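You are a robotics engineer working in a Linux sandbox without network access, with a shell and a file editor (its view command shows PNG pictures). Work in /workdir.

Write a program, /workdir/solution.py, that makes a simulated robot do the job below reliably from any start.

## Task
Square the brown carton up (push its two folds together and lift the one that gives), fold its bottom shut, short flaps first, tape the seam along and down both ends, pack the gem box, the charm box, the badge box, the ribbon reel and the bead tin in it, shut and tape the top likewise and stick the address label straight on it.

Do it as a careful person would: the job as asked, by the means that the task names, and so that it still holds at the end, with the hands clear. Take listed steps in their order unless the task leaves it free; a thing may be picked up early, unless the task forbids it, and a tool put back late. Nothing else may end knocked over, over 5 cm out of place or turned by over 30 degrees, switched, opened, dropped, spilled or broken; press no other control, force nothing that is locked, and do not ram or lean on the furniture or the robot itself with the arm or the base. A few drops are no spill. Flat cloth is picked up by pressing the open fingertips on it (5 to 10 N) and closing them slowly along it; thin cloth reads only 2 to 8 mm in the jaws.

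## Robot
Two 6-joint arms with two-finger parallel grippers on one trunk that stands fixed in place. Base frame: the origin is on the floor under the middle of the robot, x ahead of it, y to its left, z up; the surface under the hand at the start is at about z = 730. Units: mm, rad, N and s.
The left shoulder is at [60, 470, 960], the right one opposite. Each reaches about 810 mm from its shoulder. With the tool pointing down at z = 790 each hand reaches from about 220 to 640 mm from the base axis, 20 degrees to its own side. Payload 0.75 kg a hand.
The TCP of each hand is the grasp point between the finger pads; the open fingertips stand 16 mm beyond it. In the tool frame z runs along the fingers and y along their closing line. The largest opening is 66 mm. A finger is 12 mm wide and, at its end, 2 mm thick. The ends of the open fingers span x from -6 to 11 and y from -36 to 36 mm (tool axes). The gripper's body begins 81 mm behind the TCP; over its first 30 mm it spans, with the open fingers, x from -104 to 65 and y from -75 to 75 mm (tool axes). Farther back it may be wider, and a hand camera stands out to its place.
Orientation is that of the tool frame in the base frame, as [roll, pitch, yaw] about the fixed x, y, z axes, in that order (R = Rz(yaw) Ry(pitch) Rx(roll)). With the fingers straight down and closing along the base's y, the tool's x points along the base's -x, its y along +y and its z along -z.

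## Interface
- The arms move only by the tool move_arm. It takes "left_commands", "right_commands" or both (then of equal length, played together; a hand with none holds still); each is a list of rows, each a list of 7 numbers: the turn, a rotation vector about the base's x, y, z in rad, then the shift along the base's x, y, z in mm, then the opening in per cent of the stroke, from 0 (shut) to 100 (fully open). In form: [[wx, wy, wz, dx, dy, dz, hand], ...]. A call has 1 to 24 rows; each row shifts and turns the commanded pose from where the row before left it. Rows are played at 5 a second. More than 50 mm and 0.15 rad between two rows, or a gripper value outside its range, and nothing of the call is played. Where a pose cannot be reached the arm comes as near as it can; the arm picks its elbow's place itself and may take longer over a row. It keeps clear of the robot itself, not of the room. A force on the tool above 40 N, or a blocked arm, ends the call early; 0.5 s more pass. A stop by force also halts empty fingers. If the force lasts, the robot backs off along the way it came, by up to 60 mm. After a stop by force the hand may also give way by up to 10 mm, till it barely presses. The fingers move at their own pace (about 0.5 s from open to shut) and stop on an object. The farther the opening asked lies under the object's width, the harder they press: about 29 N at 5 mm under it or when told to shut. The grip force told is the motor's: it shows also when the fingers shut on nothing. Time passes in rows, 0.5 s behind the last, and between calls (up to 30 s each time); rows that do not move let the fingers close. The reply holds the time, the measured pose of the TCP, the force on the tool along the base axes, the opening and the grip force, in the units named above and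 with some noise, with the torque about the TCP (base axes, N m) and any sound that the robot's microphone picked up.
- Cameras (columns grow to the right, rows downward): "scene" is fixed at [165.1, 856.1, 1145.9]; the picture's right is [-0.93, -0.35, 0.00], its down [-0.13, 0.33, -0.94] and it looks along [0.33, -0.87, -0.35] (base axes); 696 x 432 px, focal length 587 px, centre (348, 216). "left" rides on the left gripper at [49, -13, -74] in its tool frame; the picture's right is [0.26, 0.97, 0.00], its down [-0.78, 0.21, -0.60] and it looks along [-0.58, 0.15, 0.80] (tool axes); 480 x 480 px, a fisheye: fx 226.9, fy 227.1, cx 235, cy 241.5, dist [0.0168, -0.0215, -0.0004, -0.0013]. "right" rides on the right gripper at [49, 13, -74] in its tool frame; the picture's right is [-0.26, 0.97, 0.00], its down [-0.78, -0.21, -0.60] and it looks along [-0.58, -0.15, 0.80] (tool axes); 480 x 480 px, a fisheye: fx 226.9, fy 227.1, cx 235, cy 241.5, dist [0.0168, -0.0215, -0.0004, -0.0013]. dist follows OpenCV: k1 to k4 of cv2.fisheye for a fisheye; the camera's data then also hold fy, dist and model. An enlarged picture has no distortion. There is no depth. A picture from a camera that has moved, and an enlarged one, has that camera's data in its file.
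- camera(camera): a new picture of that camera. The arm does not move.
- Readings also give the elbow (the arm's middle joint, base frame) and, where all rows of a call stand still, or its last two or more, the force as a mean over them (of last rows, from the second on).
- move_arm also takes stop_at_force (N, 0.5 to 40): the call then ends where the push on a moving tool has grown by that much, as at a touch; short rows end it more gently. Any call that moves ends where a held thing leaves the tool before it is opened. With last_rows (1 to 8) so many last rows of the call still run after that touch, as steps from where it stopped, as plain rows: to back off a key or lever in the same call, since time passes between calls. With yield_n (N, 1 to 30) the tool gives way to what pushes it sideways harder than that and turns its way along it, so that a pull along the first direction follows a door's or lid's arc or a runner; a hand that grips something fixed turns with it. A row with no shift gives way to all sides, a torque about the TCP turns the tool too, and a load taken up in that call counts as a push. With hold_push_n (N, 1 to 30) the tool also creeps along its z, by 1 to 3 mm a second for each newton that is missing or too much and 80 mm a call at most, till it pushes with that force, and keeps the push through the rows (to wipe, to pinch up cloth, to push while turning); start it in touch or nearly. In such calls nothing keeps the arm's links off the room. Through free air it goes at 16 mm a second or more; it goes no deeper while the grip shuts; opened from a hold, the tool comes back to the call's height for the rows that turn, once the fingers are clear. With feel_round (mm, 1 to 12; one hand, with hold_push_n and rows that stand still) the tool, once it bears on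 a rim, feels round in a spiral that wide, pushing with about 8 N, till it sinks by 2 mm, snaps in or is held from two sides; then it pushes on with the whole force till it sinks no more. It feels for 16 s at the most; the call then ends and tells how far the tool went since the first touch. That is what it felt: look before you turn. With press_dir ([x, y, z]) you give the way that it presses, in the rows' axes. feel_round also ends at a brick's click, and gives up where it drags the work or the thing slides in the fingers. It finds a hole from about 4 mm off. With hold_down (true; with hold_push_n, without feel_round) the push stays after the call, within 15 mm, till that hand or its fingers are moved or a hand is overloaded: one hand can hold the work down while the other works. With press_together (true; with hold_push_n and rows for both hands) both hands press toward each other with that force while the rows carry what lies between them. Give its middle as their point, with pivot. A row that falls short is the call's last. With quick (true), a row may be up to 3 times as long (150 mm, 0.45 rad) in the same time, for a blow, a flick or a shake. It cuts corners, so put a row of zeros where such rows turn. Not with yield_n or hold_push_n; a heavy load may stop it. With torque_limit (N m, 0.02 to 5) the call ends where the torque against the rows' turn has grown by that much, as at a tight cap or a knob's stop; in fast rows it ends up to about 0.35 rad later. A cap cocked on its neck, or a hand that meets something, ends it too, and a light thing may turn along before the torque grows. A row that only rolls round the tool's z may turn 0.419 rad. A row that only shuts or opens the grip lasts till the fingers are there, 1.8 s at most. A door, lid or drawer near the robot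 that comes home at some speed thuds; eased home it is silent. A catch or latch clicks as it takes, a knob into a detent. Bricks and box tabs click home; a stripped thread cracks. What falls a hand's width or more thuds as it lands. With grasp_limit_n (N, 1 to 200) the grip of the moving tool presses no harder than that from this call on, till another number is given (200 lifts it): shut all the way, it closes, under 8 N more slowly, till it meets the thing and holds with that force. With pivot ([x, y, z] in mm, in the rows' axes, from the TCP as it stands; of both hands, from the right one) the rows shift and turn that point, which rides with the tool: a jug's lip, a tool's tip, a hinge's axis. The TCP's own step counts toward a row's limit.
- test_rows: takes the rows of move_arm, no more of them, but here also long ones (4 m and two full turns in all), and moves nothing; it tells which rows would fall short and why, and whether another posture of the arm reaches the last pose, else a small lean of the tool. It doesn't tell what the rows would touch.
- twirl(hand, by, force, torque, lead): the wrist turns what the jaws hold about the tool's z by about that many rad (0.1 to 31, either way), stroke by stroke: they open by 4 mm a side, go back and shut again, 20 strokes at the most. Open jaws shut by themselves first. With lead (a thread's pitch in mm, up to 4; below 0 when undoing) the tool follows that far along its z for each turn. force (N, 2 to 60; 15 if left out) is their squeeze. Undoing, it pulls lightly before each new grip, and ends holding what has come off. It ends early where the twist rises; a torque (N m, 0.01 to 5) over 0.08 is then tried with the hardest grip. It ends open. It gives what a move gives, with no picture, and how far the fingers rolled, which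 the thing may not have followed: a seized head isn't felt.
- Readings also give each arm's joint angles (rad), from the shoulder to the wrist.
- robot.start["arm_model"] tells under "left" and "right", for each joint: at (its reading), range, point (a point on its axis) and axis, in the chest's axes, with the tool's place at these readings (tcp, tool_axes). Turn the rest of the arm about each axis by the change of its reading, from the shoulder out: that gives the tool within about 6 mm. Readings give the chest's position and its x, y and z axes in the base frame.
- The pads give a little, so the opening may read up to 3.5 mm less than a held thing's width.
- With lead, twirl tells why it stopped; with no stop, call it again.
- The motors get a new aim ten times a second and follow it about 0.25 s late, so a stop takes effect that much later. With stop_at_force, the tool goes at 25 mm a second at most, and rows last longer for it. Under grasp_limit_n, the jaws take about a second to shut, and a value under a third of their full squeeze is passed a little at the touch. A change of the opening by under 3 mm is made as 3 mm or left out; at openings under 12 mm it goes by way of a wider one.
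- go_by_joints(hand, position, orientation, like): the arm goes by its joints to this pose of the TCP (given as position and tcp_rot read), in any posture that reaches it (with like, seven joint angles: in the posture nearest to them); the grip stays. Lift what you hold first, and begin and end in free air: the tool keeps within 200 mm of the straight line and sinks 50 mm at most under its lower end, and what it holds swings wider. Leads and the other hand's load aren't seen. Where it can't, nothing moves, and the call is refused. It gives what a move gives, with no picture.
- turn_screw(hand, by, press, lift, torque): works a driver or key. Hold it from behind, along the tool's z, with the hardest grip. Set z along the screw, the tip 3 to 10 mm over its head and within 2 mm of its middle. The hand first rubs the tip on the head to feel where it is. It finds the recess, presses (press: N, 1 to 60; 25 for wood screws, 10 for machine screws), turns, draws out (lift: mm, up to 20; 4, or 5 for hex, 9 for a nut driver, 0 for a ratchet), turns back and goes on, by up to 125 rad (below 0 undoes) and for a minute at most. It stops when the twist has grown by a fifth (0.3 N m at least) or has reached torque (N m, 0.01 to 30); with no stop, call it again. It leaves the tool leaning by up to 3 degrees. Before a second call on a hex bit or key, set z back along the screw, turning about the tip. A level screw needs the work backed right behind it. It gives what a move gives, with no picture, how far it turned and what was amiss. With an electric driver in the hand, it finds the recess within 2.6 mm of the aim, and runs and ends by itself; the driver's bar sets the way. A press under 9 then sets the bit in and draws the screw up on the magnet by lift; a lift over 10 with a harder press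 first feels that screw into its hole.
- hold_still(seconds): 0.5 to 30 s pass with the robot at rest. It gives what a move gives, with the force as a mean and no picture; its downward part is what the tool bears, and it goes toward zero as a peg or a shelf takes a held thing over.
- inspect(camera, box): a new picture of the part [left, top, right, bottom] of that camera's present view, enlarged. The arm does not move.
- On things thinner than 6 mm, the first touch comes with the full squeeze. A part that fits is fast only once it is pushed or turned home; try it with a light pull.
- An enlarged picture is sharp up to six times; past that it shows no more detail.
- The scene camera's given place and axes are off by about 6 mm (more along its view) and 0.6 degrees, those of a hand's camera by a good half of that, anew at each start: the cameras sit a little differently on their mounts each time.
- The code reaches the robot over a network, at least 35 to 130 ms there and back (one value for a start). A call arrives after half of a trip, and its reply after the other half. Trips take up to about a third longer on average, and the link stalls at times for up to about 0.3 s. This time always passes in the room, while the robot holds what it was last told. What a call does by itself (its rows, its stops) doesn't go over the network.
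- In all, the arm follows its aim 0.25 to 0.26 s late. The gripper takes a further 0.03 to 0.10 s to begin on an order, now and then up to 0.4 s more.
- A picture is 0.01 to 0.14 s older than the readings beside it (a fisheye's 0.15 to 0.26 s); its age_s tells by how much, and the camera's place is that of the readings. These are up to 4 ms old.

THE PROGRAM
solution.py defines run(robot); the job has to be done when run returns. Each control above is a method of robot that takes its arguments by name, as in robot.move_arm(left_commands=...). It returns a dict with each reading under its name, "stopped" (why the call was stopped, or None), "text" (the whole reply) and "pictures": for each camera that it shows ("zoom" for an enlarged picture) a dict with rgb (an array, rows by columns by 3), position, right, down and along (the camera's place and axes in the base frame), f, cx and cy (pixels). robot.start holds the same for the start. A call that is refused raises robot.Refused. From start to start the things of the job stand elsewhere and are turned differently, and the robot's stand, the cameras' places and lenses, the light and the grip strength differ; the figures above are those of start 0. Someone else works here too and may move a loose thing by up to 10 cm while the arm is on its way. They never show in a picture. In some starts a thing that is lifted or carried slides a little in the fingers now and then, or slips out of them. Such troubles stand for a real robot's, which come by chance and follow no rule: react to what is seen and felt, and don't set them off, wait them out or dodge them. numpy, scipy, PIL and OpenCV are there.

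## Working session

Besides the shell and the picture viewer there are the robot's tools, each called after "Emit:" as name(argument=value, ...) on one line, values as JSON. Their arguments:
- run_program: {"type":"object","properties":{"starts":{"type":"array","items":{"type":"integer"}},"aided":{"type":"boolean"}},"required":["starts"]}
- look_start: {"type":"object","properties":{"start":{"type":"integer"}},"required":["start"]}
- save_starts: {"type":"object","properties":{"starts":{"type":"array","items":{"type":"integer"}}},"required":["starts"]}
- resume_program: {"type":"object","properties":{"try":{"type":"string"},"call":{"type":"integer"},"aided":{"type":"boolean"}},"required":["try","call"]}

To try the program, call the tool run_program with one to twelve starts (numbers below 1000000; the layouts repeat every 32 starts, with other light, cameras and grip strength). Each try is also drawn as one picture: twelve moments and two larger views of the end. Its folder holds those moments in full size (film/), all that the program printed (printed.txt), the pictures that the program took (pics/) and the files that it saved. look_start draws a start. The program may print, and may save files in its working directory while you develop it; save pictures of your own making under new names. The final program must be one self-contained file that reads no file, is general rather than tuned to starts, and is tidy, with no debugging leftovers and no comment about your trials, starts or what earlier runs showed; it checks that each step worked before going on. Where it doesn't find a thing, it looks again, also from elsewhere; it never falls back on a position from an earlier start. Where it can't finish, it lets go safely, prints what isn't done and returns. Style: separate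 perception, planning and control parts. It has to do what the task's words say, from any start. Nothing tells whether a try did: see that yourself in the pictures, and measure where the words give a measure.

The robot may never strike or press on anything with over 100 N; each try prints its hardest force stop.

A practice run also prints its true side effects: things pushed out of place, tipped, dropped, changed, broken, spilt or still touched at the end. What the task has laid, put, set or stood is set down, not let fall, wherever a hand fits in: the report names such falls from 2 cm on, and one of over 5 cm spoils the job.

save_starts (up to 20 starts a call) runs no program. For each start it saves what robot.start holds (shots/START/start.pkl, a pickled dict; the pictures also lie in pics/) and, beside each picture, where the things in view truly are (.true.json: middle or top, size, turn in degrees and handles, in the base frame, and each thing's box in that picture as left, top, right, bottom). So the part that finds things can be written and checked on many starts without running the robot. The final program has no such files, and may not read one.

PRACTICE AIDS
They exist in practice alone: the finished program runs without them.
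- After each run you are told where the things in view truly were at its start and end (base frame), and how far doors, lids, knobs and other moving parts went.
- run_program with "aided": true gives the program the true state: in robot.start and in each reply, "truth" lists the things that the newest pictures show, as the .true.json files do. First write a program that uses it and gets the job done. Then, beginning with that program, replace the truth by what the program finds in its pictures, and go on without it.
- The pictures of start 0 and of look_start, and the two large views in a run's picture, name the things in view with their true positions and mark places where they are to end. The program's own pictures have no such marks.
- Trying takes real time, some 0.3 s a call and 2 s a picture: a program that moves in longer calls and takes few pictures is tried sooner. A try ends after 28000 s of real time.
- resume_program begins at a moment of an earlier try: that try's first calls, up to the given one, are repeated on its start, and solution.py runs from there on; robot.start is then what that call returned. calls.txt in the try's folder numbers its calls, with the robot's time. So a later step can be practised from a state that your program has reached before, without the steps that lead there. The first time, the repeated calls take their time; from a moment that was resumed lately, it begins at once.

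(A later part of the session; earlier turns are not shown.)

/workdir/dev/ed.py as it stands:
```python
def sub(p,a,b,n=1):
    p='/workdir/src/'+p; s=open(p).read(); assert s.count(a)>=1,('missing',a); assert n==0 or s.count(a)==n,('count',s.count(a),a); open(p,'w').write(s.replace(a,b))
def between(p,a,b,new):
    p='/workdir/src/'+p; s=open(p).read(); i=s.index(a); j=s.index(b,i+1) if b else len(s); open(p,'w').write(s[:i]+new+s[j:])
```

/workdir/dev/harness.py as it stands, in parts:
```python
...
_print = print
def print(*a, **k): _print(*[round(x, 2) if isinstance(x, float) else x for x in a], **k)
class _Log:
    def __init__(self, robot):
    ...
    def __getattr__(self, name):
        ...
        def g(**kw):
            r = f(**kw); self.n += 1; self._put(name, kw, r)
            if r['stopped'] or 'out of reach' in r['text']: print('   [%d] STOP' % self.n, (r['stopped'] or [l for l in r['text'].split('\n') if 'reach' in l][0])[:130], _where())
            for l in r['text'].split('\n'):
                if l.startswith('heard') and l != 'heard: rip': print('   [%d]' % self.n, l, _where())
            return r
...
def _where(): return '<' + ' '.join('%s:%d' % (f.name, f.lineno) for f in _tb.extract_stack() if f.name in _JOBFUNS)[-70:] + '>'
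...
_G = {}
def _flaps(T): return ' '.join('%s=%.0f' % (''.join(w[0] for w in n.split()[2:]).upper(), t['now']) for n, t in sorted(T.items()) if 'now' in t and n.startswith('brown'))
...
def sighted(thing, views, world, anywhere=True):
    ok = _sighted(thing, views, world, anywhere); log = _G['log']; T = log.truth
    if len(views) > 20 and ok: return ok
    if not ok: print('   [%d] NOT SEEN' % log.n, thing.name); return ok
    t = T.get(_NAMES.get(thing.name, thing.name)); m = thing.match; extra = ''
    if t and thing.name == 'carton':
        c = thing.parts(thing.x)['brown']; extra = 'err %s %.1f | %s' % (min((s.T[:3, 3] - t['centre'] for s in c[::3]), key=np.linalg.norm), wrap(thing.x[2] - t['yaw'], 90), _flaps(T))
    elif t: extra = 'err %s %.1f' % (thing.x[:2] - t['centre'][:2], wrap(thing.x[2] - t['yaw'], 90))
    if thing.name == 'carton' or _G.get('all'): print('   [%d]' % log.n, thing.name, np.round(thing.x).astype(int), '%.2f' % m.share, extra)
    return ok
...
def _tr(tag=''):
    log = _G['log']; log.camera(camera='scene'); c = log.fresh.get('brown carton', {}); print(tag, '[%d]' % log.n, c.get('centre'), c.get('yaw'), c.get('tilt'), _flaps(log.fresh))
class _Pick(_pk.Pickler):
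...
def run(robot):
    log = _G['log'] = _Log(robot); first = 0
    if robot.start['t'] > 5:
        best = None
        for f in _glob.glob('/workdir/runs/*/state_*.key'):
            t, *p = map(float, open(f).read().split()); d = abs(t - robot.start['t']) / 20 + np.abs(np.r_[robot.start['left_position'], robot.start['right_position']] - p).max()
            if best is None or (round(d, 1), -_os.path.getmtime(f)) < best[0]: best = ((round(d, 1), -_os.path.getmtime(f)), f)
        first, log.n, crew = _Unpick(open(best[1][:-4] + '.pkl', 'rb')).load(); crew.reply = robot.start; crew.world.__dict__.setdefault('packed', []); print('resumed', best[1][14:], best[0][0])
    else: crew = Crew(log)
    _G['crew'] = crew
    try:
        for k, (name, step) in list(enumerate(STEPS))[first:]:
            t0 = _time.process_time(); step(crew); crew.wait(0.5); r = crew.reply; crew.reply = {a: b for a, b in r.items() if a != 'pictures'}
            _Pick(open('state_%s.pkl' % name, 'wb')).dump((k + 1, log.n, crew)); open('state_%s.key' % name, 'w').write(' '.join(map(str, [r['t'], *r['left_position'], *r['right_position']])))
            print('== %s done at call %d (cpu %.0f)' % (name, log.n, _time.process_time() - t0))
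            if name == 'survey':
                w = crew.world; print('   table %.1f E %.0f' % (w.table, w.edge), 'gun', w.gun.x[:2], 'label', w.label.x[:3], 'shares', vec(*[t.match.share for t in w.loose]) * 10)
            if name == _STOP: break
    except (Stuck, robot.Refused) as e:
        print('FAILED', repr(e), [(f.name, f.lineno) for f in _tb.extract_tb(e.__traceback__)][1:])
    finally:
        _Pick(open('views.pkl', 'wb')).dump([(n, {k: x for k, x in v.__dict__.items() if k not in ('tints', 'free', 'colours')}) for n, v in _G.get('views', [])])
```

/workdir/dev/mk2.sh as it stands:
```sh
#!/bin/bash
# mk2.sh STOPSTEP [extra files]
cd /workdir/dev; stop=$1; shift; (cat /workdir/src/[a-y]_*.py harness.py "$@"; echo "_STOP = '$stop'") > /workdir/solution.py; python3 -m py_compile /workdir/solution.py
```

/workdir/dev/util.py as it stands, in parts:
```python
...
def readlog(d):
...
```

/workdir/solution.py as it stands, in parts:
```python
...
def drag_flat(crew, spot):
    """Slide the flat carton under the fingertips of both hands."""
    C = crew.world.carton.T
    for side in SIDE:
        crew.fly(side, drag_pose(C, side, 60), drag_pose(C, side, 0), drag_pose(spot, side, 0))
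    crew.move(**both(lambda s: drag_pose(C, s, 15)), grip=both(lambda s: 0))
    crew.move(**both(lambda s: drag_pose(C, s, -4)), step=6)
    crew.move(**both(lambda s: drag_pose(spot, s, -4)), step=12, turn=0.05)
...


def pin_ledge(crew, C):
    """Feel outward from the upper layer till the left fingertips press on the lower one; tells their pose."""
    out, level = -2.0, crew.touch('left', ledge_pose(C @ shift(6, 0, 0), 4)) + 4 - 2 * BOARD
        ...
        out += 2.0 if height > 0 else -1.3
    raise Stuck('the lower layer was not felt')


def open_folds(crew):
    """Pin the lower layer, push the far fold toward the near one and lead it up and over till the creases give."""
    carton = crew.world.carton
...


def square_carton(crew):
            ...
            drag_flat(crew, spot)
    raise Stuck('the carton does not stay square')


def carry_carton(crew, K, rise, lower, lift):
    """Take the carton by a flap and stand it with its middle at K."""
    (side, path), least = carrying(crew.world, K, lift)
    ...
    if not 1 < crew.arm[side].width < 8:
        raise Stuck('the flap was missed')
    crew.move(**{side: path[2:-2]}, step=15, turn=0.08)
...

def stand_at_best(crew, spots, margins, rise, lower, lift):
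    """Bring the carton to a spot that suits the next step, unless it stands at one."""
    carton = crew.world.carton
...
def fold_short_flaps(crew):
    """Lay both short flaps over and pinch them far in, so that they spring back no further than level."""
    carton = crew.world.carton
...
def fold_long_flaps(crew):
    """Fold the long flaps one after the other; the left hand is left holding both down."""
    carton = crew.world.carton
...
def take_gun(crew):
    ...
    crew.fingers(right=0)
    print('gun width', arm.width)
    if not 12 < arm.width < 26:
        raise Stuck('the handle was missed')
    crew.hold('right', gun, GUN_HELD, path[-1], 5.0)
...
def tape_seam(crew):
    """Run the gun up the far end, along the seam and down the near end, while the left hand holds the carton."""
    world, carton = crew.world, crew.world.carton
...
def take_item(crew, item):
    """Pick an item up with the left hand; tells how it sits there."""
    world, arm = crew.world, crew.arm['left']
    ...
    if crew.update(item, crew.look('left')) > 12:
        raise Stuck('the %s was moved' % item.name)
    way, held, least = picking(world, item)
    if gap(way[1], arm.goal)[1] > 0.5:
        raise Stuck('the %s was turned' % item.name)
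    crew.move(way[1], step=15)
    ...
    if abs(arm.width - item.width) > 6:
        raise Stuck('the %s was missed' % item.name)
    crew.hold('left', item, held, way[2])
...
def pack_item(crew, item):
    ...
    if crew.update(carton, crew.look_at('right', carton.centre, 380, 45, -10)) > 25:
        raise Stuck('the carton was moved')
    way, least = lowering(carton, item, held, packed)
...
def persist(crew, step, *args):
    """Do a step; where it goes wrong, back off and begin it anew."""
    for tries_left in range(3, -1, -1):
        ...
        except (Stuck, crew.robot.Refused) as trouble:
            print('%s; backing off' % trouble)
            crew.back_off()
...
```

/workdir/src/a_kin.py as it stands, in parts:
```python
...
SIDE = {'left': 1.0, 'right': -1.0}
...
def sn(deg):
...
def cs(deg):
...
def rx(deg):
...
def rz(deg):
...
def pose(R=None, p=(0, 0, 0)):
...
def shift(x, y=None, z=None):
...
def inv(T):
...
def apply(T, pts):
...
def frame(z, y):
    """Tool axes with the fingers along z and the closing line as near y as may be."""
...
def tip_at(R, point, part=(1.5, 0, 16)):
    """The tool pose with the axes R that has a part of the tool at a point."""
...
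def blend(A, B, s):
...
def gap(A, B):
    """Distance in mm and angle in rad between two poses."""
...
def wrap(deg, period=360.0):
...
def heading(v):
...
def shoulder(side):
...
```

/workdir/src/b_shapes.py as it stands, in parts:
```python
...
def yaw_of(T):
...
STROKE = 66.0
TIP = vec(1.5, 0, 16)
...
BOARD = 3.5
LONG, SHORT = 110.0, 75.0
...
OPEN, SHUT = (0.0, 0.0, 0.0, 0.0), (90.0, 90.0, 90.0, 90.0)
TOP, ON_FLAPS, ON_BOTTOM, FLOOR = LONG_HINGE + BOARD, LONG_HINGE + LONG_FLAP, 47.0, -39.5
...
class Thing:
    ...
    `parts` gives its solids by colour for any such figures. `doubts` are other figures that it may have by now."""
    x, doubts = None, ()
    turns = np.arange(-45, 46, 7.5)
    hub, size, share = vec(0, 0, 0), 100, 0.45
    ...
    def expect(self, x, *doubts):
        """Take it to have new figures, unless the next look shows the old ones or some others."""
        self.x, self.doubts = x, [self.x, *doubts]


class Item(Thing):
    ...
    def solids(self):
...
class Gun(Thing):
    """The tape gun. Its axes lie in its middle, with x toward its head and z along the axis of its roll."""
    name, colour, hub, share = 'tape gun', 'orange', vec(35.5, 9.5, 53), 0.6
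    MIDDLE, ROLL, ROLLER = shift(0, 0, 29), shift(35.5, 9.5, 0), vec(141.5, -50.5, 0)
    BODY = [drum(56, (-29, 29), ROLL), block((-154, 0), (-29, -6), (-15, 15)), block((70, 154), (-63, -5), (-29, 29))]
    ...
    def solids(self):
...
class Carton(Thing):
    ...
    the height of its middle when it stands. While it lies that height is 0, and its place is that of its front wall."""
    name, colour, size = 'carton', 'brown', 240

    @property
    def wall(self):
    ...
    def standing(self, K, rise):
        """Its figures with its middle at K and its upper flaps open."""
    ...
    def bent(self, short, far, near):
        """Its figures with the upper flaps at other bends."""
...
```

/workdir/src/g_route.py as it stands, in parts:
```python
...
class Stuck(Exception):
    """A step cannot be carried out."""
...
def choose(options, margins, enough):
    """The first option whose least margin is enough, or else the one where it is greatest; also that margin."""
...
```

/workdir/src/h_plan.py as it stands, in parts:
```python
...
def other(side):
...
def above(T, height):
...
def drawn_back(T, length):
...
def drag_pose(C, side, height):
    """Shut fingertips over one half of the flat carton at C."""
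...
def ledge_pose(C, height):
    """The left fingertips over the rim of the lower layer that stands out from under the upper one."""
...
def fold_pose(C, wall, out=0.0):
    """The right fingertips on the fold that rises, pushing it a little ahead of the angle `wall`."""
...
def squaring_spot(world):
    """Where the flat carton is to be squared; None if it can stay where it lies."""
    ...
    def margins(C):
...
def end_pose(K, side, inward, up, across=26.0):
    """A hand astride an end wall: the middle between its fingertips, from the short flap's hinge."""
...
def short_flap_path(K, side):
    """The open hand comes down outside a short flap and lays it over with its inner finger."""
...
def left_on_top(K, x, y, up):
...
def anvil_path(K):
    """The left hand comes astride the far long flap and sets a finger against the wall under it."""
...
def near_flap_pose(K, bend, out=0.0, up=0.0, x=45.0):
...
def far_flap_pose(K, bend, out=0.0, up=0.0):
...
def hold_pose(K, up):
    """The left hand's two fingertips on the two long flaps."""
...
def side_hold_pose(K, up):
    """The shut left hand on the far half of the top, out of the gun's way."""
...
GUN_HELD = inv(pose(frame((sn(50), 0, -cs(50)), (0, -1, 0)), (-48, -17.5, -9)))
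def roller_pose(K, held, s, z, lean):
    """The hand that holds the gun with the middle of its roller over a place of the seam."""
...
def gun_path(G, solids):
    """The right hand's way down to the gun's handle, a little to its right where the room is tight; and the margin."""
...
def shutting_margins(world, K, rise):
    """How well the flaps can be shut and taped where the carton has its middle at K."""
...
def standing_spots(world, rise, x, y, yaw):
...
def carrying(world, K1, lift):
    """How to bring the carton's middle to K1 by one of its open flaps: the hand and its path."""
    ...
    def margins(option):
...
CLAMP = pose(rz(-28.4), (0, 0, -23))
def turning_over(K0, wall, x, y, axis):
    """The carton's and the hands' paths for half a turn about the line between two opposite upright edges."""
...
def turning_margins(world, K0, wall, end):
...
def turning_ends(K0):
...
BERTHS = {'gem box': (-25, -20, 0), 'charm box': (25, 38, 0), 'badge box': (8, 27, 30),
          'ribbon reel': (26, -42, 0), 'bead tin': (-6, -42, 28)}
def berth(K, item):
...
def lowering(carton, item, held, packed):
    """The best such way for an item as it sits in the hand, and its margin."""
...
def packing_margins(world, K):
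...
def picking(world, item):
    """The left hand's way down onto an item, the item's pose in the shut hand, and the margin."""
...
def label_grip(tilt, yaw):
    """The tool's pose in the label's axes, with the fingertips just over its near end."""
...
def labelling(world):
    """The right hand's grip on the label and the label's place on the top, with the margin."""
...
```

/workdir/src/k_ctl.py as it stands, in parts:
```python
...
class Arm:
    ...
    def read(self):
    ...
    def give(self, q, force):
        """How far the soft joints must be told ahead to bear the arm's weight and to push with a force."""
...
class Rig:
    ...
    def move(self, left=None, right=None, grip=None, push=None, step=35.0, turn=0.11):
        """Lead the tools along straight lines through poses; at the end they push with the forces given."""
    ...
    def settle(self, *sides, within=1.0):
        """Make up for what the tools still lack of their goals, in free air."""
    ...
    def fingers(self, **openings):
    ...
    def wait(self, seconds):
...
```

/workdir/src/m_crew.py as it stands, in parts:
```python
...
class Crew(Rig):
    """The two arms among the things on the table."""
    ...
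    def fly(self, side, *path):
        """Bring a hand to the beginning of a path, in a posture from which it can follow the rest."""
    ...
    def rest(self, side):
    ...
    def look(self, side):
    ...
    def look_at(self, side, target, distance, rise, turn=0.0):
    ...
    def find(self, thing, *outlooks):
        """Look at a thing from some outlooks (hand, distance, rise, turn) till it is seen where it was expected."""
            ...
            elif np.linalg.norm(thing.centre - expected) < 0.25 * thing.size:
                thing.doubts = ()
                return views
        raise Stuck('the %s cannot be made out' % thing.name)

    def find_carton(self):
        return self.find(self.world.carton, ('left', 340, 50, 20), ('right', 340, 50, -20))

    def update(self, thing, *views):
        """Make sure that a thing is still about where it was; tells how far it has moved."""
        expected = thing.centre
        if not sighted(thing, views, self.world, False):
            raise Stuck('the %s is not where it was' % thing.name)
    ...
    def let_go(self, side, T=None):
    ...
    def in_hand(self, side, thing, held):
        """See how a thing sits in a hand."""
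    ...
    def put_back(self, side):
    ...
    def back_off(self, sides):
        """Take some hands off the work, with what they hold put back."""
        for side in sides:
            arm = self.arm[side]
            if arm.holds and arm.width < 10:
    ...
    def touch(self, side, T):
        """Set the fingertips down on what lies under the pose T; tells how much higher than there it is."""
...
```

```bash
cd /workdir/dev; python3 - <<'E'
from ed import *
sub('b_shapes.py', "    x, doubts = None, ()\n", "    x, doubts, sure = None, (), False\n")
sub('b_shapes.py', "        self.x, self.doubts = x, [self.x, *doubts]\n", "        self.x, self.doubts, self.sure = x, [self.x, *doubts], False\n")
sub('m_crew.py', "                thing.doubts = ()\n", "                thing.doubts, thing.sure = (), True\n")
sub('m_crew.py', '''    def find_carton(self):
        return self.find(self.world.carton, ('left', 340, 50, 20), ('right', 340, 50, -20))
''', '''    def find_carton(self):
        """The carton, looked at anew unless nothing has happened to it since the last time."""
        carton = self.world.carton
        if not carton.sure:
            self.find(carton, ('left', 340, 50, 20), ('right', 340, 50, -20))
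        return carton
''')
sub('m_crew.py', '''        """Take some hands off the work, with what they hold put back."""
''', '''        """Take some hands off the work, with what they hold put back."""
        self.world.carton.sure = False
''')
E
cat > /workdir/src/n_job.py <<'E'


# ---------------------------------------------------------------- the job
def both(make):
    return {side: make(side) for side in SIDE}


def along(K, *force):
    return K[:3, :3] @ force


def persist(crew, step, *args, sides=tuple(SIDE)):
    """Do a step; where it goes wrong, back off and begin it anew."""
    for tries_left in range(3, -1, -1):
        try:
            return step(crew, *args)
        except (Stuck, crew.robot.Refused) as trouble:
            print('%s; backing off' % trouble)
            note('     at', _trace(trouble))
            crew.back_off(sides)
            if not tries_left:
                raise


def drag_flat(crew, spot):
    """Slide the flat carton under the fingertips of both hands."""
    carton = crew.world.carton
    C = carton.T
    for side in SIDE:
        crew.fly(side, drag_pose(C, side, 60), drag_pose(C, side, 0), drag_pose(spot, side, 0))
    carton.expect(np.r_[spot[:2, 3], yaw_of(spot), carton.x[3:]])
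    crew.move(**both(lambda s: drag_pose(C, s, 15)), grip=both(lambda s: 0))
    crew.move(**both(lambda s: drag_pose(C, s, -4)), step=6)
    crew.move(**both(lambda s: drag_pose(spot, s, -4)), step=12, turn=0.05)
    crew.move(**both(lambda s: drag_pose(spot, s, 60)))


def pin_ledge(crew, C):
    """Feel outward from the upper layer till the left fingertips press on the lower one; tells their pose."""
    out, level = -2.0, crew.touch('left', ledge_pose(C @ shift(6, 0, 0), 4)) + 4 - 2 * BOARD
    for _ in range(8):
        T = ledge_pose(C @ shift(-out, 0, 0), level)
        if crew.touch('left', T) < 3:
            crew.move([above(T, -1)] * 3, push={'left': (0, 0, -19)})
        height = crew.height('left', T)
        log('   ledge', level, out, height, apply(inv(C) @ crew.arm['left'].at, TIP))
        if -1.8 < height < 2:
            return T
        out += 2.0 if height > 0 else -1.3
    raise Stuck('the lower layer was not felt')


def open_folds(crew):
    """Pin the lower layer, push the far fold toward the near one and lead it up and over till the creases give."""
    carton = crew.world.carton
    C, wall = carton.T, min(carton.wall, 58)
    crew.fly('right', above(fold_pose(C, wall, 22), 70), *(fold_pose(C, a) for a in (wall, 90, 132)))
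    crew.fly('left', drawn_back(ledge_pose(C, 12), 60), ledge_pose(C, 0))
    crew.move(drawn_back(ledge_pose(C, 12), 15), above(fold_pose(C, wall, 22), 20), grip={'left': 0, 'right': 40})
    crew.move(right=fold_pose(C, wall, 22), step=8)
    crew.settle('right')
    pin = pin_ledge(crew, C)
    carton.expect(*(np.r_[carton.x[:4], a, OPEN, 0] for a in (87, 70, 50, 25)))
    arc = lambda a, b, step: [fold_pose(C, w) for w in np.linspace(a, b, 2 + int(abs(b - a) / step))]
    crew.move(right=fold_pose(C, wall), step=4)
    crew.move(right=arc(wall, 132, 4))
    crew.move(right=arc(132, 58, 7) + arc(58, 132, 7), step=15)
    crew.wait(5)
    crew.move(right=arc(132, 58, 7), step=15)
    crew.move(above(pin, 8), fold_pose(C, 58, 10))
    crew.move(drawn_back(ledge_pose(C, 15), 40), above(fold_pose(C, 58, 60), 60))


def square_carton(crew):
    for attempt in range(6):
        carton = crew.find_carton()
        if carton.wall > 82 - 2 * attempt:
            return
        spot = squaring_spot(crew.world) if carton.wall < 10 and attempt != 3 else None
        if spot is None:
            open_folds(crew)
        else:
            drag_flat(crew, spot)
    raise Stuck('the carton does not stay square')


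def carry_carton(crew, K, rise, lift):
    """Take the carton by a flap and stand it with its middle at K."""
    carton = crew.world.carton
    (side, path), least = carrying(crew.world, K, lift)
    log('carry', side, least)
    crew.rest(other(side))
    crew.fly(side, *path)
    crew.move(**{side: path[0]}, grip={side: 40})
    crew.move(**{side: path[1]}, step=15)
    crew.settle(side, within=2)
    crew.fingers(**{side: 0})
    if not 1 < crew.arm[side].width < 8:
        raise Stuck('the flap was missed')
    carton.expect(carton.standing(K, rise))
    crew.move(**{side: path[2:-2]}, step=15, turn=0.08)
    crew.move(**{side: above(path[-2], -2)}, step=6)
    crew.fingers(**{side: 40})
    crew.move(**{side: path[-1]}, step=15)


def stand_at_best(crew, spots, margins, rise, lift):
    """Bring the carton to a spot that suits the next step, unless it stands at one."""
    carton = crew.find_carton()
    if carton.rise and min(margins(carton.K)) >= 8:
        return
    best, wanted = choose(spots, margins, 20)
    note('spot', np.round([*best[:2, 3], yaw_of(best), *margins(best)]).astype(int))
    for _ in range(3):
        if carton.rise and min(margins(carton.K)) >= min(wanted - 8, 8):
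            return
        carry_carton(crew, best, rise, lift)
        crew.find_carton()
    if not carton.rise:
        raise Stuck('the carton does not stay up')


def stand_for_shutting(crew, rise):
    world = crew.world
    y, lift = (-60, 15) if rise == ON_FLAPS else (-45, 2)
    stand_at_best(crew, standing_spots(world, rise, 425, y, 144), lambda K: shutting_margins(world, K, rise), rise, lift)


def fold_short_flaps(crew):
    """Lay both short flaps over and pinch them far in, so that they spring back no further than level."""
    carton = crew.world.carton
    K = carton.K
    paths = both(lambda s: short_flap_path(K, s))
    for side in SIDE:
        crew.fly(side, *paths[side], end_pose(K, side, 15, -30), end_pose(K, side, 15, 100))
    carton.expect(carton.bent(85, 0, 0))
    crew.move(**both(lambda s: paths[s][:2]), grip=both(lambda s: STROKE))
    crew.move(**both(lambda s: paths[s][2:7]), step=8, push=both(lambda s: along(K, -2.5 * SIDE[s], 0, -2.5)))
    crew.move(**both(lambda s: paths[s][7:] + [end_pose(K, s, 12, -30)]), step=8, push=both(lambda s: (0, 0, -2)))
    for _ in range(3):
        with contextlib.suppress(Slipped):
            crew.fingers(**both(lambda s: carton.pinch))
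            break
    crew.wait(0.5)
    widths = [crew.arm[s].width for s in SIDE]
    note('   pinch', widths); _tr()
    crew.fingers(left=STROKE, right=STROKE)
    crew.move(**both(lambda s: end_pose(K, s, 15, 100)))
    if max(widths) > 40:
        raise Stuck('a short flap does not go in')


def fold_long_flaps(crew):
    """Fold the long flaps one after the other; the left hand is left holding both down."""
    carton = crew.find_carton()
    K = carton.K
    anvil = anvil_path(K) if carton.bends[3] < 25 else anvil_path(K)[:1] * 3
    crew.fly('left', *anvil, far_flap_pose(K, 0, 25), hold_pose(K, 0))
    crew.fly('right', near_flap_pose(K, 0, 25, 60), near_flap_pose(K, 0, 15), near_flap_pose(K, 90, x=-25))
    carton.expect(carton.bent(90, 90, 90), carton.bent(85, 0, 50), carton.bent(85, 50, 50))
    crew.move(anvil[0], near_flap_pose(K, 0, 25, 60), grip={'left': 45, 'right': STROKE})
    crew.move(anvil[1:], [near_flap_pose(K, 0, 15), near_flap_pose(K, 0)])
    stages = [np.linspace(a, b, 5)[1:] for a, b in ((0, 20), (20, 45), (45, 70), (70, 90))]
    lags = []
    for bends in stages:
        b = bends[-1]
        crew.move([anvil[-1]] * 4, [near_flap_pose(K, bend) for bend in bends], step=8,
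                  push={'left': along(K, 0, 6 * cs(b), 0), 'right': along(K, 0, -6 * cs(b), -6 * sn(b))})
        lags.append(np.round(crew.arm['right'].lag @ K[:3, :3]).astype(int)[1:])
    pin = near_flap_pose(K, 90, up=-1)
    crew.move(right=pin, push={'right': (0, 0, -14)})
    note('   near', *lags, crew.arm['right'].lag @ K[:3, :3])
    if np.linalg.norm(crew.arm['right'].lag) > 10:
        carton.pinch -= 4
        raise Stuck('a long flap catches on the short ones')
    crew.move([left_on_top(K, 150, -65, 50), left_on_top(K, 150, -110, 55)])
    crew.move(far_flap_pose(K, 0, 25), grip={'left': 0})
    for bends in stages:
        b = bends[-1]
        crew.move([far_flap_pose(K, bend) for bend in bends], [pin] * 4, step=8,
                  push={'left': along(K, 0, 5 * cs(b), -5 * sn(b)), 'right': along(K, 0, -3 * cs(b), -14)})
    crew.move(right=near_flap_pose(K, 90, up=3, x=-25), push={'right': (0, 0, -4)}, step=10)
    crew.move(far_flap_pose(K, 90, up=10), push={'left': (0, 0, -3)})
    crew.move(hold_pose(K, 10), grip={'left': 50}, push={'left': (0, 0, -3)}, step=5)
    crew.move(hold_pose(K, -1), push={'left': (0, 0, -12)}, step=5)
    log('hold', crew.arm['left'].lag)
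    crew.move(right=near_flap_pose(K, 90, 40, 100, x=-25))


def take_gun(crew):
    world, arm = crew.world, crew.arm['right']
    gun = world.gun
    crew.find(gun, ('right', 260, 65))
    G = gun.T @ Gun.MIDDLE
    path = gun_path(G, world.solids(gun))[0]
    crew.fly('right', *path)
    crew.move(right=path[1:3], grip={'right': STROKE}, step=15)
    if crew.update(gun, crew.look('right')) > 8:
        raise Stuck('the tape gun was moved')
    crew.move(right=path[3], step=15)
    crew.settle('right')
    crew.fingers(right=0)
    log('gun width', arm.width)
    gun.home = path[-1] if gun.home is None else gun.home
    if not 12 < arm.width < 26:
        raise Stuck('the handle was missed')
    crew.hold('right', gun, GUN_HELD, gun.home, 5.0)
    crew.move(right=above(path[-1], 200), step=15)


def tape_seam(crew):
    """Run the gun up the far end, along the seam and down the near end, while the left hand holds the carton."""
    world, carton = crew.world, crew.world.carton
    crew.update(carton, *(crew.look_at('right', carton.centre, 300, 45, turn) for turn in (-30, 30)))
    if carton.bends[2:].min() < 75:
        raise Stuck('a long flap has come up')
    persist(crew, take_gun, sides=('right',))
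    K = carton.K
    held = GUN_HELD
    P = lambda s, z, lean: roller_pose(K, held, s, z, lean)
    crew.fly('right', P(-155, 45, 20), P(-126, -50, 0), P(-126, 12, 0), P(0, 12, 22), P(126, 12, 55), P(126, -50, 55))
    held = crew.in_hand('right', world.gun, held)
    note('   gun', world.gun.match.share, apply(held, Gun.ROLLER) - apply(GUN_HELD, Gun.ROLLER))
    roll = lambda path, *force, step=5: crew.move(right=[P(*p) for p in path], push={'right': along(K, *force)}, step=step)
    hold = crew.arm['left'].goal
    crew.move(hold, push={'left': (0, 0, -15)})
    roll([(-150, -20, 5), (-140, -68, 0)], 0, 0, 0, step=15)
    crew.settle('right')
    roll([(-124, -66, 0)], 6.5, 0, -2)
    log('far', apply(inv(K) @ crew.arm['right'].at @ held, Gun.ROLLER))
    roll([(-124, -2, 0)], 6.5, 0, -2)
    roll([(-113.5 - 12 * cs(a), 12 * sn(a), a / 9) for a in range(15, 91, 15)], 0, 0, -9, step=4)
    roll([(-50, 12, 15)], 0, 0, -9)
    crew.move(hold)
    crew.move([above(hold, 30), left_on_top(K, 150, -110, 65)], step=15)
    roll([(60, 12, 30), (100, 12, 35)], 0, 0, -9)
    log('top', apply(inv(K) @ crew.arm['right'].at @ held, Gun.ROLLER))
    crew.move([side_hold_pose(K @ shift(20, -40, 0), 60), side_hold_pose(K, 20)], grip={'left': 0})
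    crew.move(side_hold_pose(K, -1), push={'left': (0, 0, -15)}, step=5)
    roll([(112, 12, 42), (122, 10, 48), (128, 2, 52), (128, -10, 55)], 0, 0, -3, step=4)
    roll([(123.75, -12, 55)], -5.5, 0, -2, step=2)
    roll([(123.75, -66, 55)], -5.5, 0, -2)
    log('near', apply(inv(K) @ crew.arm['right'].at @ held, Gun.ROLLER))
    roll([(135, -64, 50)], 0, 0, 0)
    roll([(150, -20, 45), (150, 70, 30)], 0, 0, 0, step=10)
    crew.move(side_hold_pose(K, -1))
    crew.move([side_hold_pose(K, 30), drawn_back(side_hold_pose(K, 50), 60)], step=15)
    crew.rest('left')
    crew.put_back('right')
    world.gun.home = None


def check_tape(crew):
    carton = crew.find_carton()
    K = carton.K
    views = []
    for side in SIDE:
        end = apply(K, (SIDE[side] * LONG, 0, 20))
        turn = wrap(heading(SIDE[side] * K[:3, 0]) - heading(shoulder(side) - end))
        views.append(crew.look_at(side, end, 230, 40, np.clip(turn, -70, 70)))


def shut_carton(crew, rise):
    """Fold the upper flaps, short ones first, and tape them."""
    if crew.find_carton().bends[2:].max() < 25:
        stand_for_shutting(crew, rise)
        fold_short_flaps(crew)
    fold_long_flaps(crew)
    tape_seam(crew)
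    check_tape(crew)


def turn_over(crew):
    world, carton = crew.world, crew.find_carton()
    if carton.rise == ON_BOTTOM:
        return
    end, least = choose(turning_ends(carton.K), lambda end: turning_margins(world, carton.K, carton.wall, end), 15)
    note('turn', np.round(end), least)
    middles, hands, ends, _ = turning_over(carton.K, carton.wall, *end)
    squeeze = lambda K: both(lambda s: along(K @ CLAMP, -8 * SIDE[s], 0, 0))
    for side in SIDE:
        crew.fly(side, above(ends[side][0], 90), ends[side][0], *hands[side])
    carton.expect(carton.standing(middles[-1] @ pose(rx(180)), ON_BOTTOM))
    crew.move(**both(lambda s: ends[s][0]), grip=both(lambda s: STROKE))
    crew.move(**both(lambda s: blend(hands[s][0], ends[s][0], 0.25)))
    crew.move(**both(lambda s: hands[s][0]), step=5)
    crew.move(**both(lambda s: [hands[s][0]] * 3), push=squeeze(middles[0]))
    crew.move(**both(lambda s: above(hands[s][0], 20)), push=squeeze(middles[0]), step=5)
    for k in range(1, len(middles), 3):
        crew.move(**both(lambda s: [above(T, 20) for T in hands[s][k:k + 3]]), push=squeeze(middles[k + 2]), step=15, turn=0.08)
    crew.move(**both(lambda s: above(hands[s][-1], -2)), push=squeeze(middles[-1]), step=5)
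    crew.move(**both(lambda s: [above(hands[s][-1], -2)] * 3))
    crew.move(**both(lambda s: above(ends[s][1], 10)), step=10)
    crew.move(**both(lambda s: above(drawn_back(ends[s][1], 15), 120)))
    if crew.find_carton().rise != ON_BOTTOM:
        raise Stuck('the carton has not turned over')


def take_item(crew, item):
    """Pick an item up with the left hand; tells how it sits there."""
    world, arm = crew.world, crew.arm['left']
    crew.find(item, ('left', 200, 70))
    way = picking(world, item)[0]
    crew.fly('left', *way)
    crew.move(way[:2], grip={'left': STROKE}, step=15)
    if crew.update(item, crew.look('left')) > 12:
        raise Stuck('the %s was moved' % item.name)
    way, held, least = picking(world, item)
    if gap(way[1], arm.goal)[1] > 0.5:
        raise Stuck('the %s was turned' % item.name)
    crew.move(way[1], step=15)
    crew.settle('left')
    crew.move(way[2], step=8)
    crew.fingers(left=0)
    log('pick', item.name, least, arm.width, arm.lag)
    if abs(arm.width - item.width) > 6:
        raise Stuck('the %s was missed' % item.name)
    crew.hold('left', item, held, way[2])
    crew.move(above(way[2], 50), step=12)
    return held


def pack_item(crew, item):
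    world, carton = crew.world, crew.world.carton
    if item in world.packed:
        return
    stand_at_best(crew, standing_spots(world, ON_BOTTOM, 420, 30, 135), lambda K: packing_margins(world, K), ON_BOTTOM, 10)
    packed = [s for other_item in world.packed for s in other_item.solids()]
    crew.look_at('right', carton.centre, 380, 45, -10)
    held = take_item(crew, item)
    crew.fly('left', *lowering(carton, item, held, packed)[0])
    held = crew.in_hand('left', item, held)
    log('   held', item.match.x, item.match.share)
    if crew.update(carton, crew.look_at('right', carton.centre, 380, 45, -10)) > 25:
        raise Stuck('the carton was moved')
    way, least = lowering(carton, item, held, packed)
    crew.move(way[:3], step=15)
    crew.settle('left')
    crew.move(way[3:], step=8)
    crew.settle('left', within=1.5)
    crew.fingers(left=item.width + 8)
    crew.let_go('left', berth(carton.K, item))
    world.loose.remove(item)
    world.packed.append(item)
    crew.move([above(way[-1], 60), way[1], way[0]], step=15)
    note('   in', item.name[:5], round(least), sighted(item, [crew.look('left')], world, False), apply(inv(carton.K), item.T[:3, 3]) - BERTHS[item.name] - (0, 0, FLOOR))


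def pack(crew):
    for item in crew.world.items:
        persist(crew, pack_item, item)
    crew.world.carton.sure = False


def stick_label(crew):
    world, arm = crew.world, crew.arm['right']
    label, K = world.label, crew.find_carton().K
    crew.find(label, ('right', 220, 65, -30), ('right', 220, 50, 40))
    (yaw, tilt, half), least = labelling(world)
    note('label', yaw, tilt, half, least)
    L = label.T @ shift(label.hub)
    take = L @ label_grip(tilt, yaw)
    away = lambda x, z=0: L @ shift(-x, 0, z) @ inv(L) @ take
    crew.fly('right', away(60, 60), away(35), take)
    crew.move(right=away(35), grip={'right': 30})
    crew.settle('right')
    crew.look('right')
    crew.move(right=take, step=8)
    crew.settle('right')
    crew.fingers(right=0)
    crew.move(right=away(5, 30), step=5)
    crew.move(right=away(5, 120), step=15)
    crew.look('right')
    place = K @ shift(0, half, TOP)
    lay = place @ label_grip(30, yaw)
    crew.fly('right', above(lay, 90), above(lay, 8))
    crew.move(right=above(lay, 50), step=10)
    crew.settle('right')
    crew.look('right')
    crew.move(right=above(lay, 8), step=5)
    dab = lambda x, y, z: tip_at(along_left(), apply(place, (x, y, z)), (-4, 0, 16))
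    crew.fly('left', dab(35, 0, 60), dab(35, 0, 0))
    crew.move(dab(35, 0, 15), grip={'left': 0})
    crew.move(dab(35, 0, -1), push={'left': (0, 0, -6)}, step=5)
    crew.fingers(right=26)
    crew.move(right=place @ shift(-30, 0, 12) @ inv(place) @ lay, step=4)
    crew.move(right=place @ shift(-60, 0, 80) @ inv(place) @ lay)
    for x in (0, -35):
        crew.move([above(crew.arm['left'].goal, 15), dab(x, 0, 15)], step=10)
        crew.move(dab(x, 0, -1), push={'left': (0, 0, -6)}, step=5)
    crew.move(above(crew.arm['left'].goal, 60))
    world.carton.sure = False
    crew.find_carton()


def along_left():
    return rz(-65) @ frame((sn(30), 0, -cs(30)), (0, 1, 0))


STEPS = (('looking the table over', Crew.survey), ('squaring the carton', square_carton),
         ('standing it bottom up', stand_for_shutting, ON_FLAPS), ('shutting and taping its bottom', shut_carton, ON_FLAPS),
         ('turning it over', turn_over), ('packing it', pack), ('shutting and taping its top', shut_carton, ON_BOTTOM),
         ('sticking the label on', stick_label))
E
cd /workdir/dev; python3 - <<'E'
from ed import *
sub('b_shapes.py', "    name, colour, size = 'carton', 'brown', 240\n", "    name, colour, size = 'carton', 'brown', 240\n    pinch = 18.0\n")
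sub('b_shapes.py', "    MIDDLE, ROLL, ROLLER =", "    home = None\n    MIDDLE, ROLL, ROLLER =")
s=open('harness.py').read()
s=s.replace("def print(*a, **k): _print(*[round(x, 2) if isinstance(x, float) else x for x in a], **k)\n", '''_lf = open('log.txt', 'w')
def _fmt(a): return [round(float(x), 2) if isinstance(x, float) else x for x in a]
def log(*a): _print('[%d]' % _G['log'].n, *_fmt(a), file=_lf, flush=True)
def print(*a, **k): _print(*_fmt(a), **k); log(*a)
note = print
def _trace(e): return '[%d] ' % _G['log'].n + ' '.join('%s:%d' % (f.name, f.lineno) for f in _tb.extract_tb(e.__traceback__)[1:] if f.name not in ('_play', 'g'))
_STEPNAMES = 'survey square stand tape turn pack tape2 label'.split()
''')
s=s.replace("if thing.name == 'carton' or _G.get('all'): print('   [%d]' % log.n, thing.name, np.round(thing.x).astype(int), '%.2f' % m.share, extra)", "globals()['log'](thing.name, np.round(thing.x).astype(int), '%.2f' % m.share, extra)")
s=s.replace("print(tag, '[%d]' % log.n, c.get('centre'), c.get('yaw'), c.get('tilt'), _flaps(log.fresh))", "globals()['log'](tag, c.get('centre'), c.get('yaw'), c.get('tilt'), _flaps(log.fresh))")
s=s.replace("crew.world.__dict__.setdefault('packed', []); print(", """name = best[1].split('state_')[1][:-4]; first = _STEPNAMES.index({'packspot': 'turn', 'topspot': 'pack'}.get(name, name)) + 1
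        c = crew.world.carton
        if len(c.x) == 9: c.x = np.r_[c.x, c.__dict__.pop('rise', 0) or 0]
        print(""")
i=s.index("        for k, (name, step) in"); j=s.index("crew.wait(0.5); r = crew.reply")
s=s[:i]+"        for k, (_, *step) in list(enumerate(STEPS))[first:]:\n            name = _STEPNAMES[k]; t0 = _time.process_time(); persist(crew, *step); "+s[j:]
s=s.replace("print('== %s done at call %d (cpu %.0f)' % (name, log.n, _time.process_time() - t0))", "print('== %s %d (cpu %.0f)' % (name, log.n, _time.process_time() - t0), np.round(crew.world.carton.x[[0, 1, 2, 4]]).astype(int))")
s=s.replace("print('FAILED', repr(e), [(f.name, f.lineno) for f in _tb.extract_tb(e.__traceback__)][1:])", "print('FAILED', repr(e))")
s=s.replace("if r['stopped'] or 'out of reach' in r['text']: print('   [%d] STOP' % self.n, (r['stopped'] or [l for l in r['text'].split('\\n') if 'reach' in l][0])[:130], _where())", "if r['stopped'] or 'out of reach' in r['text']: print('   [%d] STOP' % self.n, (r['stopped'] or [l for l in r['text'].split('\\n') if 'reach' in l][0]).split('; the commanded')[0][:130], _where())")
s=s.replace("if l.startswith('heard') and l != 'heard: rip': print('   [%d]' % self.n, l, _where())", "if l.startswith('heard'): (log if set(l[7:].replace(',', ' ').split()) <= {'rip', 'snap'} else print)('   [%d]' % self.n, l, _where())")
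open('harness.py','w').write(s)
E
./mk2.sh label; grep -n "heard" harness.py | head
```

```text
31:                if l.startswith('heard'): (log if set(l[7:].replace(',', ' ').split()) <= {'rip', 'snap'} else print)('   [%d]' % self.n, l, _where())
```

Emit:
resume_program(try="083_start1", call=511, aided=true)

```text
start 1: the program crashed; ended at 1137 s after 155 calls; force stops 0; side effects: oc gun is still touched; picture: runs/085_start1/film.png
truly, at the start (base frame, mm): brown carton middle [460.0, 80.0, 732.0], turned -90.0 degrees; gem box middle [380.0, 421.0, 744.0], turned -55.0 degrees; brown carton inside top [420.0, 80.0, 808.0], turned -90.0 degrees; charm box middle [486.0, 463.0, 745.0], turned 130.0 degrees; badge box middle [359.0, 238.0, 742.0], turned -20.0 degrees; ribbon reel middle [455.0, 284.0, 744.0], turned 162.0 degrees; bead tin middle [622.0, 427.0, 743.0], turned 68.0 degrees; address label middle [515.0, -440.0, 805.0], turned -90.0 degrees; brown carton back bottom flap middle [376.0, -70.0, 741.0], turned to 0.0 degrees (shut 90.0, open 0.0); brown carton back wall middle [460.0, -70.0, 741.0], turned to 178.0 degrees (shut 90.0, open 0.0); brown carton front bottom flap middle [376.0, 80.0, 732.0], turned to 0.0 degrees (shut 90.0, open 0.0); brown carton left bottom flap middle [380.0, 115.0, 738.0], turned to 0.0 degrees (shut 90.0, open 0.0); brown carton left wall middle [460.0, 115.0, 738.0], turned to 2.0 degrees (shut 90.0, open 0.0); brown carton back top flap middle [544.0, -70.0, 741.0], turned to 0.0 degrees (shut 90.0, open 0.0); brown carton front top flap middle [544.0, 80.0, 732.0], turned to 0.0 degrees (shut 90.0, open 0.0); brown carton left top flap middle [540.0, 115.0, 738.0], turned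 to 0.0 degrees (shut 90.0, open 0.0)
truly, at the end (base frame, mm): brown carton middle [409.0, -140.0, 777.0], turned 152.0 degrees; gem box middle [482.0, -65.0, 750.0], turned -117.0 degrees; brown carton inside top [445.0, -72.0, 738.0], turned 152.0 degrees; badge box middle [426.0, -88.0, 777.0], turned 59.0 degrees; address label middle [515.0, -440.0, 805.0], turned -90.0 degrees; red tape gun middle [290.0, 11.0, 1048.0], turned -25.0 degrees; brown carton right top flap middle [382.0, -40.0, 819.0], turned to 89.8 degrees (shut 90.0, open 0.0); brown carton right wall middle [349.0, -21.0, 777.0], turned to 92.2 degrees (shut 90.0, open 0.0); brown carton front top flap middle [427.0, -106.0, 823.0], turned to 90.1 degrees (shut 90.0, open 0.0); brown carton back top flap middle [468.0, -41.0, 823.0], turned to 89.9 degrees (shut 90.0, open 0.0); brown carton back wall middle [486.0, -7.0, 777.0], turned to 87.8 degrees (shut 90.0, open 0.0); brown carton left top flap middle [513.0, -107.0, 819.0], turned to 89.8 degrees (shut 90.0, open 0.0); brown carton left wall middle [546.0, -126.0, 777.0], turned to 92.2 degrees (shut 90.0, open 0.0)
truly, parts that move: brown carton back bottom flap turns from 90 (shut) to 0 (open) degrees: 0 at the start, 0 to 90 on the way, 90 at the end; brown carton back wall turns from 90 (shut) to 0 (open) degrees: 178 at the start, 87.8 to 178 on the way, 87.8 at the end; brown carton front bottom flap turns from 90 (shut) to 0 (open) degrees: 0 at the start, 0 to 90 on the way, 90 at the end; brown carton left bottom flap turns from 90 (shut) to 0 (open) degrees: 0 at the start, 0 to 89.8 on the way, 89.7 at the end; brown carton left wall turns from 90 (shut) to 0 (open) degrees: 2 at the start, 2 to 92.2 on the way,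 92.2 at the end; brown carton back top flap turns from 90 (shut) to 0 (open) degrees: 0 at the start, 0 to 89.9 on the way, 89.9 at the end; brown carton front top flap turns from 90 (shut) to 0 (open) degrees: 0 at the start, 0 to 90.3 on the way, 90.1 at the end; brown carton left top flap turns from 90 (shut) to 0 (open) degrees: 0 at the start, 0 to 152.8 on the way, 89.8 at the end
resumed 083_start1/state_topspot.key 0.5
   [524] STOP stopped in row 3 (right hand): the held thing left the tool <persist:1777 shut_carton:2028 fold_short_flaps:1903>
   pinch [19.0, 19.0]
   near [-5 13] [-6 16] [-7 17] [-4 15] [1.1 1.7 6.1]
the right arm took another posture; backing off
     at [565] take_gun:1957 fly:1611 go:1600 swing:1567
the right arm took another posture; backing off
     at [571] take_gun:1957 fly:1611 go:1600 swing:1567
the right arm took another posture; backing off
     at [577] take_gun:1957 fly:1611 go:1600 swing:1567
the right arm took another posture; backing off
     at [583] take_gun:1957 fly:1611 go:1600 swing:1567
the right arm took another posture; backing off
     at [585] shut_carton:2030 tape_seam:1978 persist:1777 take_gun:1957 fly:1611 go:1600 swing:1567
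   near [-7 12] [-5 10] [-3  8] [-2 11] [0.7 2.4 3.7]
   gun 0.68 [-5.6 -1.1  2.6]
Traceback (most recent call last):
  File "solution.py", line 2244, in run
    name = _STEPNAMES[k]; t0 = _time.process_time(); persist(crew, *step); crew.wait(0.5); r = crew.reply; crew.reply = {a: b for a, b in r.items() if a != 'pictures'}
                                                     ~~~~~~~^^^^^^^^^^^^^
  File "solution.py", line 1777, in persist
    return step(crew, *args)
  File "solution.py", line 2030, in shut_carton
    tape_seam(crew)
    ~~~~~~~~~^^^^^^
  File "solution.py", line 2010, in tape_seam
    crew.put_back('right')
    ~~~~~~~~~~~~~^^^^^^^^^
  File "solution.py", line 1721, in put_back
    self.fly(side, above(place, 120), place)
    ~~~~~~~~^^^^^^^^^^^^^^^^^^^^^^^^^^^^^^^^
  File "solution.py", line 1605, in fly
    q, least = best_posture(side, path, arm.aim + arm.offsets)
               ~~~~~~~~~~~~^^^^^^^^^^^^^^^^^^^^^^^^^^^^^^^^^^^
  File "solution.py", line 197, in best_posture
    way = between(poses, 60.0, 0.2)
  File "solution.py", line 170, in between
    d, a = gap(A, B)
           ~~~^^^^^^
  File "solution.py", line 94, in gap
    return np.linalg.norm(A[:3, 3] - B[:3, 3]), np.linalg.norm(rotvec(A[:3, :3] @ B[:3, :3].T))
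                          ~^^^^^^^
IndexError: too many indices for array: array is 1-dimensional, but 2 were indexed
```

```bash
cd /workdir/dev; cat ../runs/085_start1/log.txt | cut -c1-220; python3 - <<'E'
from u2 import *
L = readlog('085_start1')
for n,name,kw,d in L:
    if 559<=n+511<=572: print(n+511,name,len(kw.get('right_commands',[])), np.round(np.delete(d['right_joint angles'],2),2), d['right_position'], [l for l in d['text'].split('\n') if not l.startswith(('left','right','chest','t:'))][:2], kw.get('like'))
E
```

```text
[511] resumed 083_start1/state_topspot.key 0.5
[517] carton [420 -56 145 730  86  -1  -2   2   3  47] 0.86 err [ 0.1 -2.9 -0. ] 0.3 | BBF=90 BTF=0 BW=88 FTF=1 LBF=90 LTF=0 LW=92 RTF=-0 RW=92
[524]    [524] STOP stopped in row 3 (right hand): the held thing left the tool <persist:1777 shut_carton:2028 fold_short_flaps:1903>
[526]    pinch [19.0, 19.0]
[527]  [370.0, -119.0, 777.0] 145.0 90 BBF=90 BTF=0 BW=88 LBF=90 LTF=153 LW=92 RTF=154 RW=92
[535] carton [416 -61 146 730  87  85  85   1   1  47] 0.59 err [ 0.9 -3.5 -0.4] 0.5 | BBF=90 BTF=0 BW=88 FTF=1 LBF=90 LTF=88 LW=92 RTF=90 RW=92
[544]    near [-5 13] [-6 16] [-7 17] [-4 15] [1.1 1.7 6.1]
[554] hold [ 3.5 -1.5  7.2]
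[561] carton [430 -69 148 729  88  90  90  90  87  47] 0.75 err [ 0.9 -2.9 -1.1] 0.1 | BBF=90 BTF=84 BW=88 FTF=86 LBF=90 LTF=90 LW=92 RTF=90 RW=92
[564] tape gun [ 503 -287    2  726] 0.98 err [ 1.4 -4. ] -0.2
[565] the right arm took another posture; backing off
[565]      at [565] take_gun:1957 fly:1611 go:1600 swing:1567
[570] tape gun [ 503 -287    2  727] 0.91 err [ 1.1 -3.6] -0.5
[571] the right arm took another posture; backing off
[571]      at [571] take_gun:1957 fly:1611 go:1600 swing:1567
[576] tape gun [ 503 -287    2  727] 0.89 err [ 1.2 -4.3] 0.2
[577] the right arm took another posture; backing off
[577]      at [577] take_gun:1957 fly:1611 go:1600 swing:1567
[582] tape gun [ 503 -287    2  727] 0.94 err [ 1.1 -3.8] -0.3
[583] the right arm took another posture; backing off
[583]      at [583] take_gun:1957 fly:1611 go:1600 swing:1567
[585] the right arm took another posture; backing off
[585]      at [585] shut_carton:2030 tape_seam:1978 persist:1777 take_gun:1957 fly:1611 go:1600 swing:1567
[596] carton [427 -70 149 730  87  85  85  53  52  47] 0.67 err [-1.2 -3.9  0.1] -0.3 | BBF=90 BTF=51 BW=88 FTF=53 LBF=90 LTF=89 LW=92 RTF=90 RW=92
[605]    near [-7 12] [-5 10] [-3  8] [-2 11] [0.7 2.4 3.7]
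[615] hold [ 0.5 -3.1  6.1]
[626] carton [447 -77 151 729  88  90  90  88  87  47] 0.61 err [ 0.1 -2.9 -0.6] -0.7 | BBF=90 BTF=86 BW=88 FTF=87 LBF=90 LTF=90 LW=92 RTF=90 RW=92
[629] tape gun [ 503 -287    3  727] 0.90 err [ 1.2 -4.3] 0.7
[633] tape gun [ 502 -286    2  725] 0.88 err [-0.2 -2.8] -0.3
[638] gun width 21.8
[642]    gun 0.68 [-5.6 -1.1  2.6]
[648]    [648] heard: rip <persist:1777 shut_carton:2030 tape_seam:1990>
[648] far [-111.4   -4.6  -15.8]
[649]    [649] heard: rip, snap, rip, rip <persist:1777 shut_carton:2030 tape_seam:1992>
[654]    [654] heard: snap, rip, rip <persist:1777 shut_carton:2030 tape_seam:1997>
[655]    [655] heard: rip, rip, rip <persist:1777 shut_carton:2030 tape_seam:1997>
[655] top [98.6  4.1 59.1]
[660]    [660] heard: rip <persist:1777 shut_carton:2030 tape_seam:2002>
[661] near [113.    0.3 -15. ]
[663]    [663] heard: snap <persist:1777 shut_carton:2030 tape_seam:2006>
```

```bash
cd /workdir/dev; python3 - <<'E'
from u2 import *
L = readlog('085_start1')
for n,name,kw,d in L:
    if 559<=n<=572 or n in (630,631,632): print(n,name,len(kw.get('right_commands',[])), np.round(np.delete(d['right_joint angles'],2),2), d['right_position'], [l for l in d['text'].split('\n') if not l.startswith(('left','right','chest','t:'))][:2], kw.get('like'))
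for run in ('084_start1','085_start1'):
  print(run)
  for n,name,kw,d in readlog(run):
    if (run[2]=='4' and 536<=n<=550) or (run[2]=='5' and 540<=n<=555): print(n,name,len(kw.get('right_commands',[])),len(kw.get('left_commands',[])), d['right_position'], d['right_force'], d['left_position'], d['left_force'])
E
```

```text
559 move_arm 7 [ 0.38  0.19  1.81  0.76  0.97 -0.74] [427.9, -201.4, 963.5] [] None
560 hold_still 0 [ 0.38  0.19  1.81  0.77  0.97 -0.75] [427.8, -200.3, 964.4] [] NoneTraceback (most recent call last):
  File "<stdin>", line 4, in <module>
KeyError: 'right_joint angles'
```

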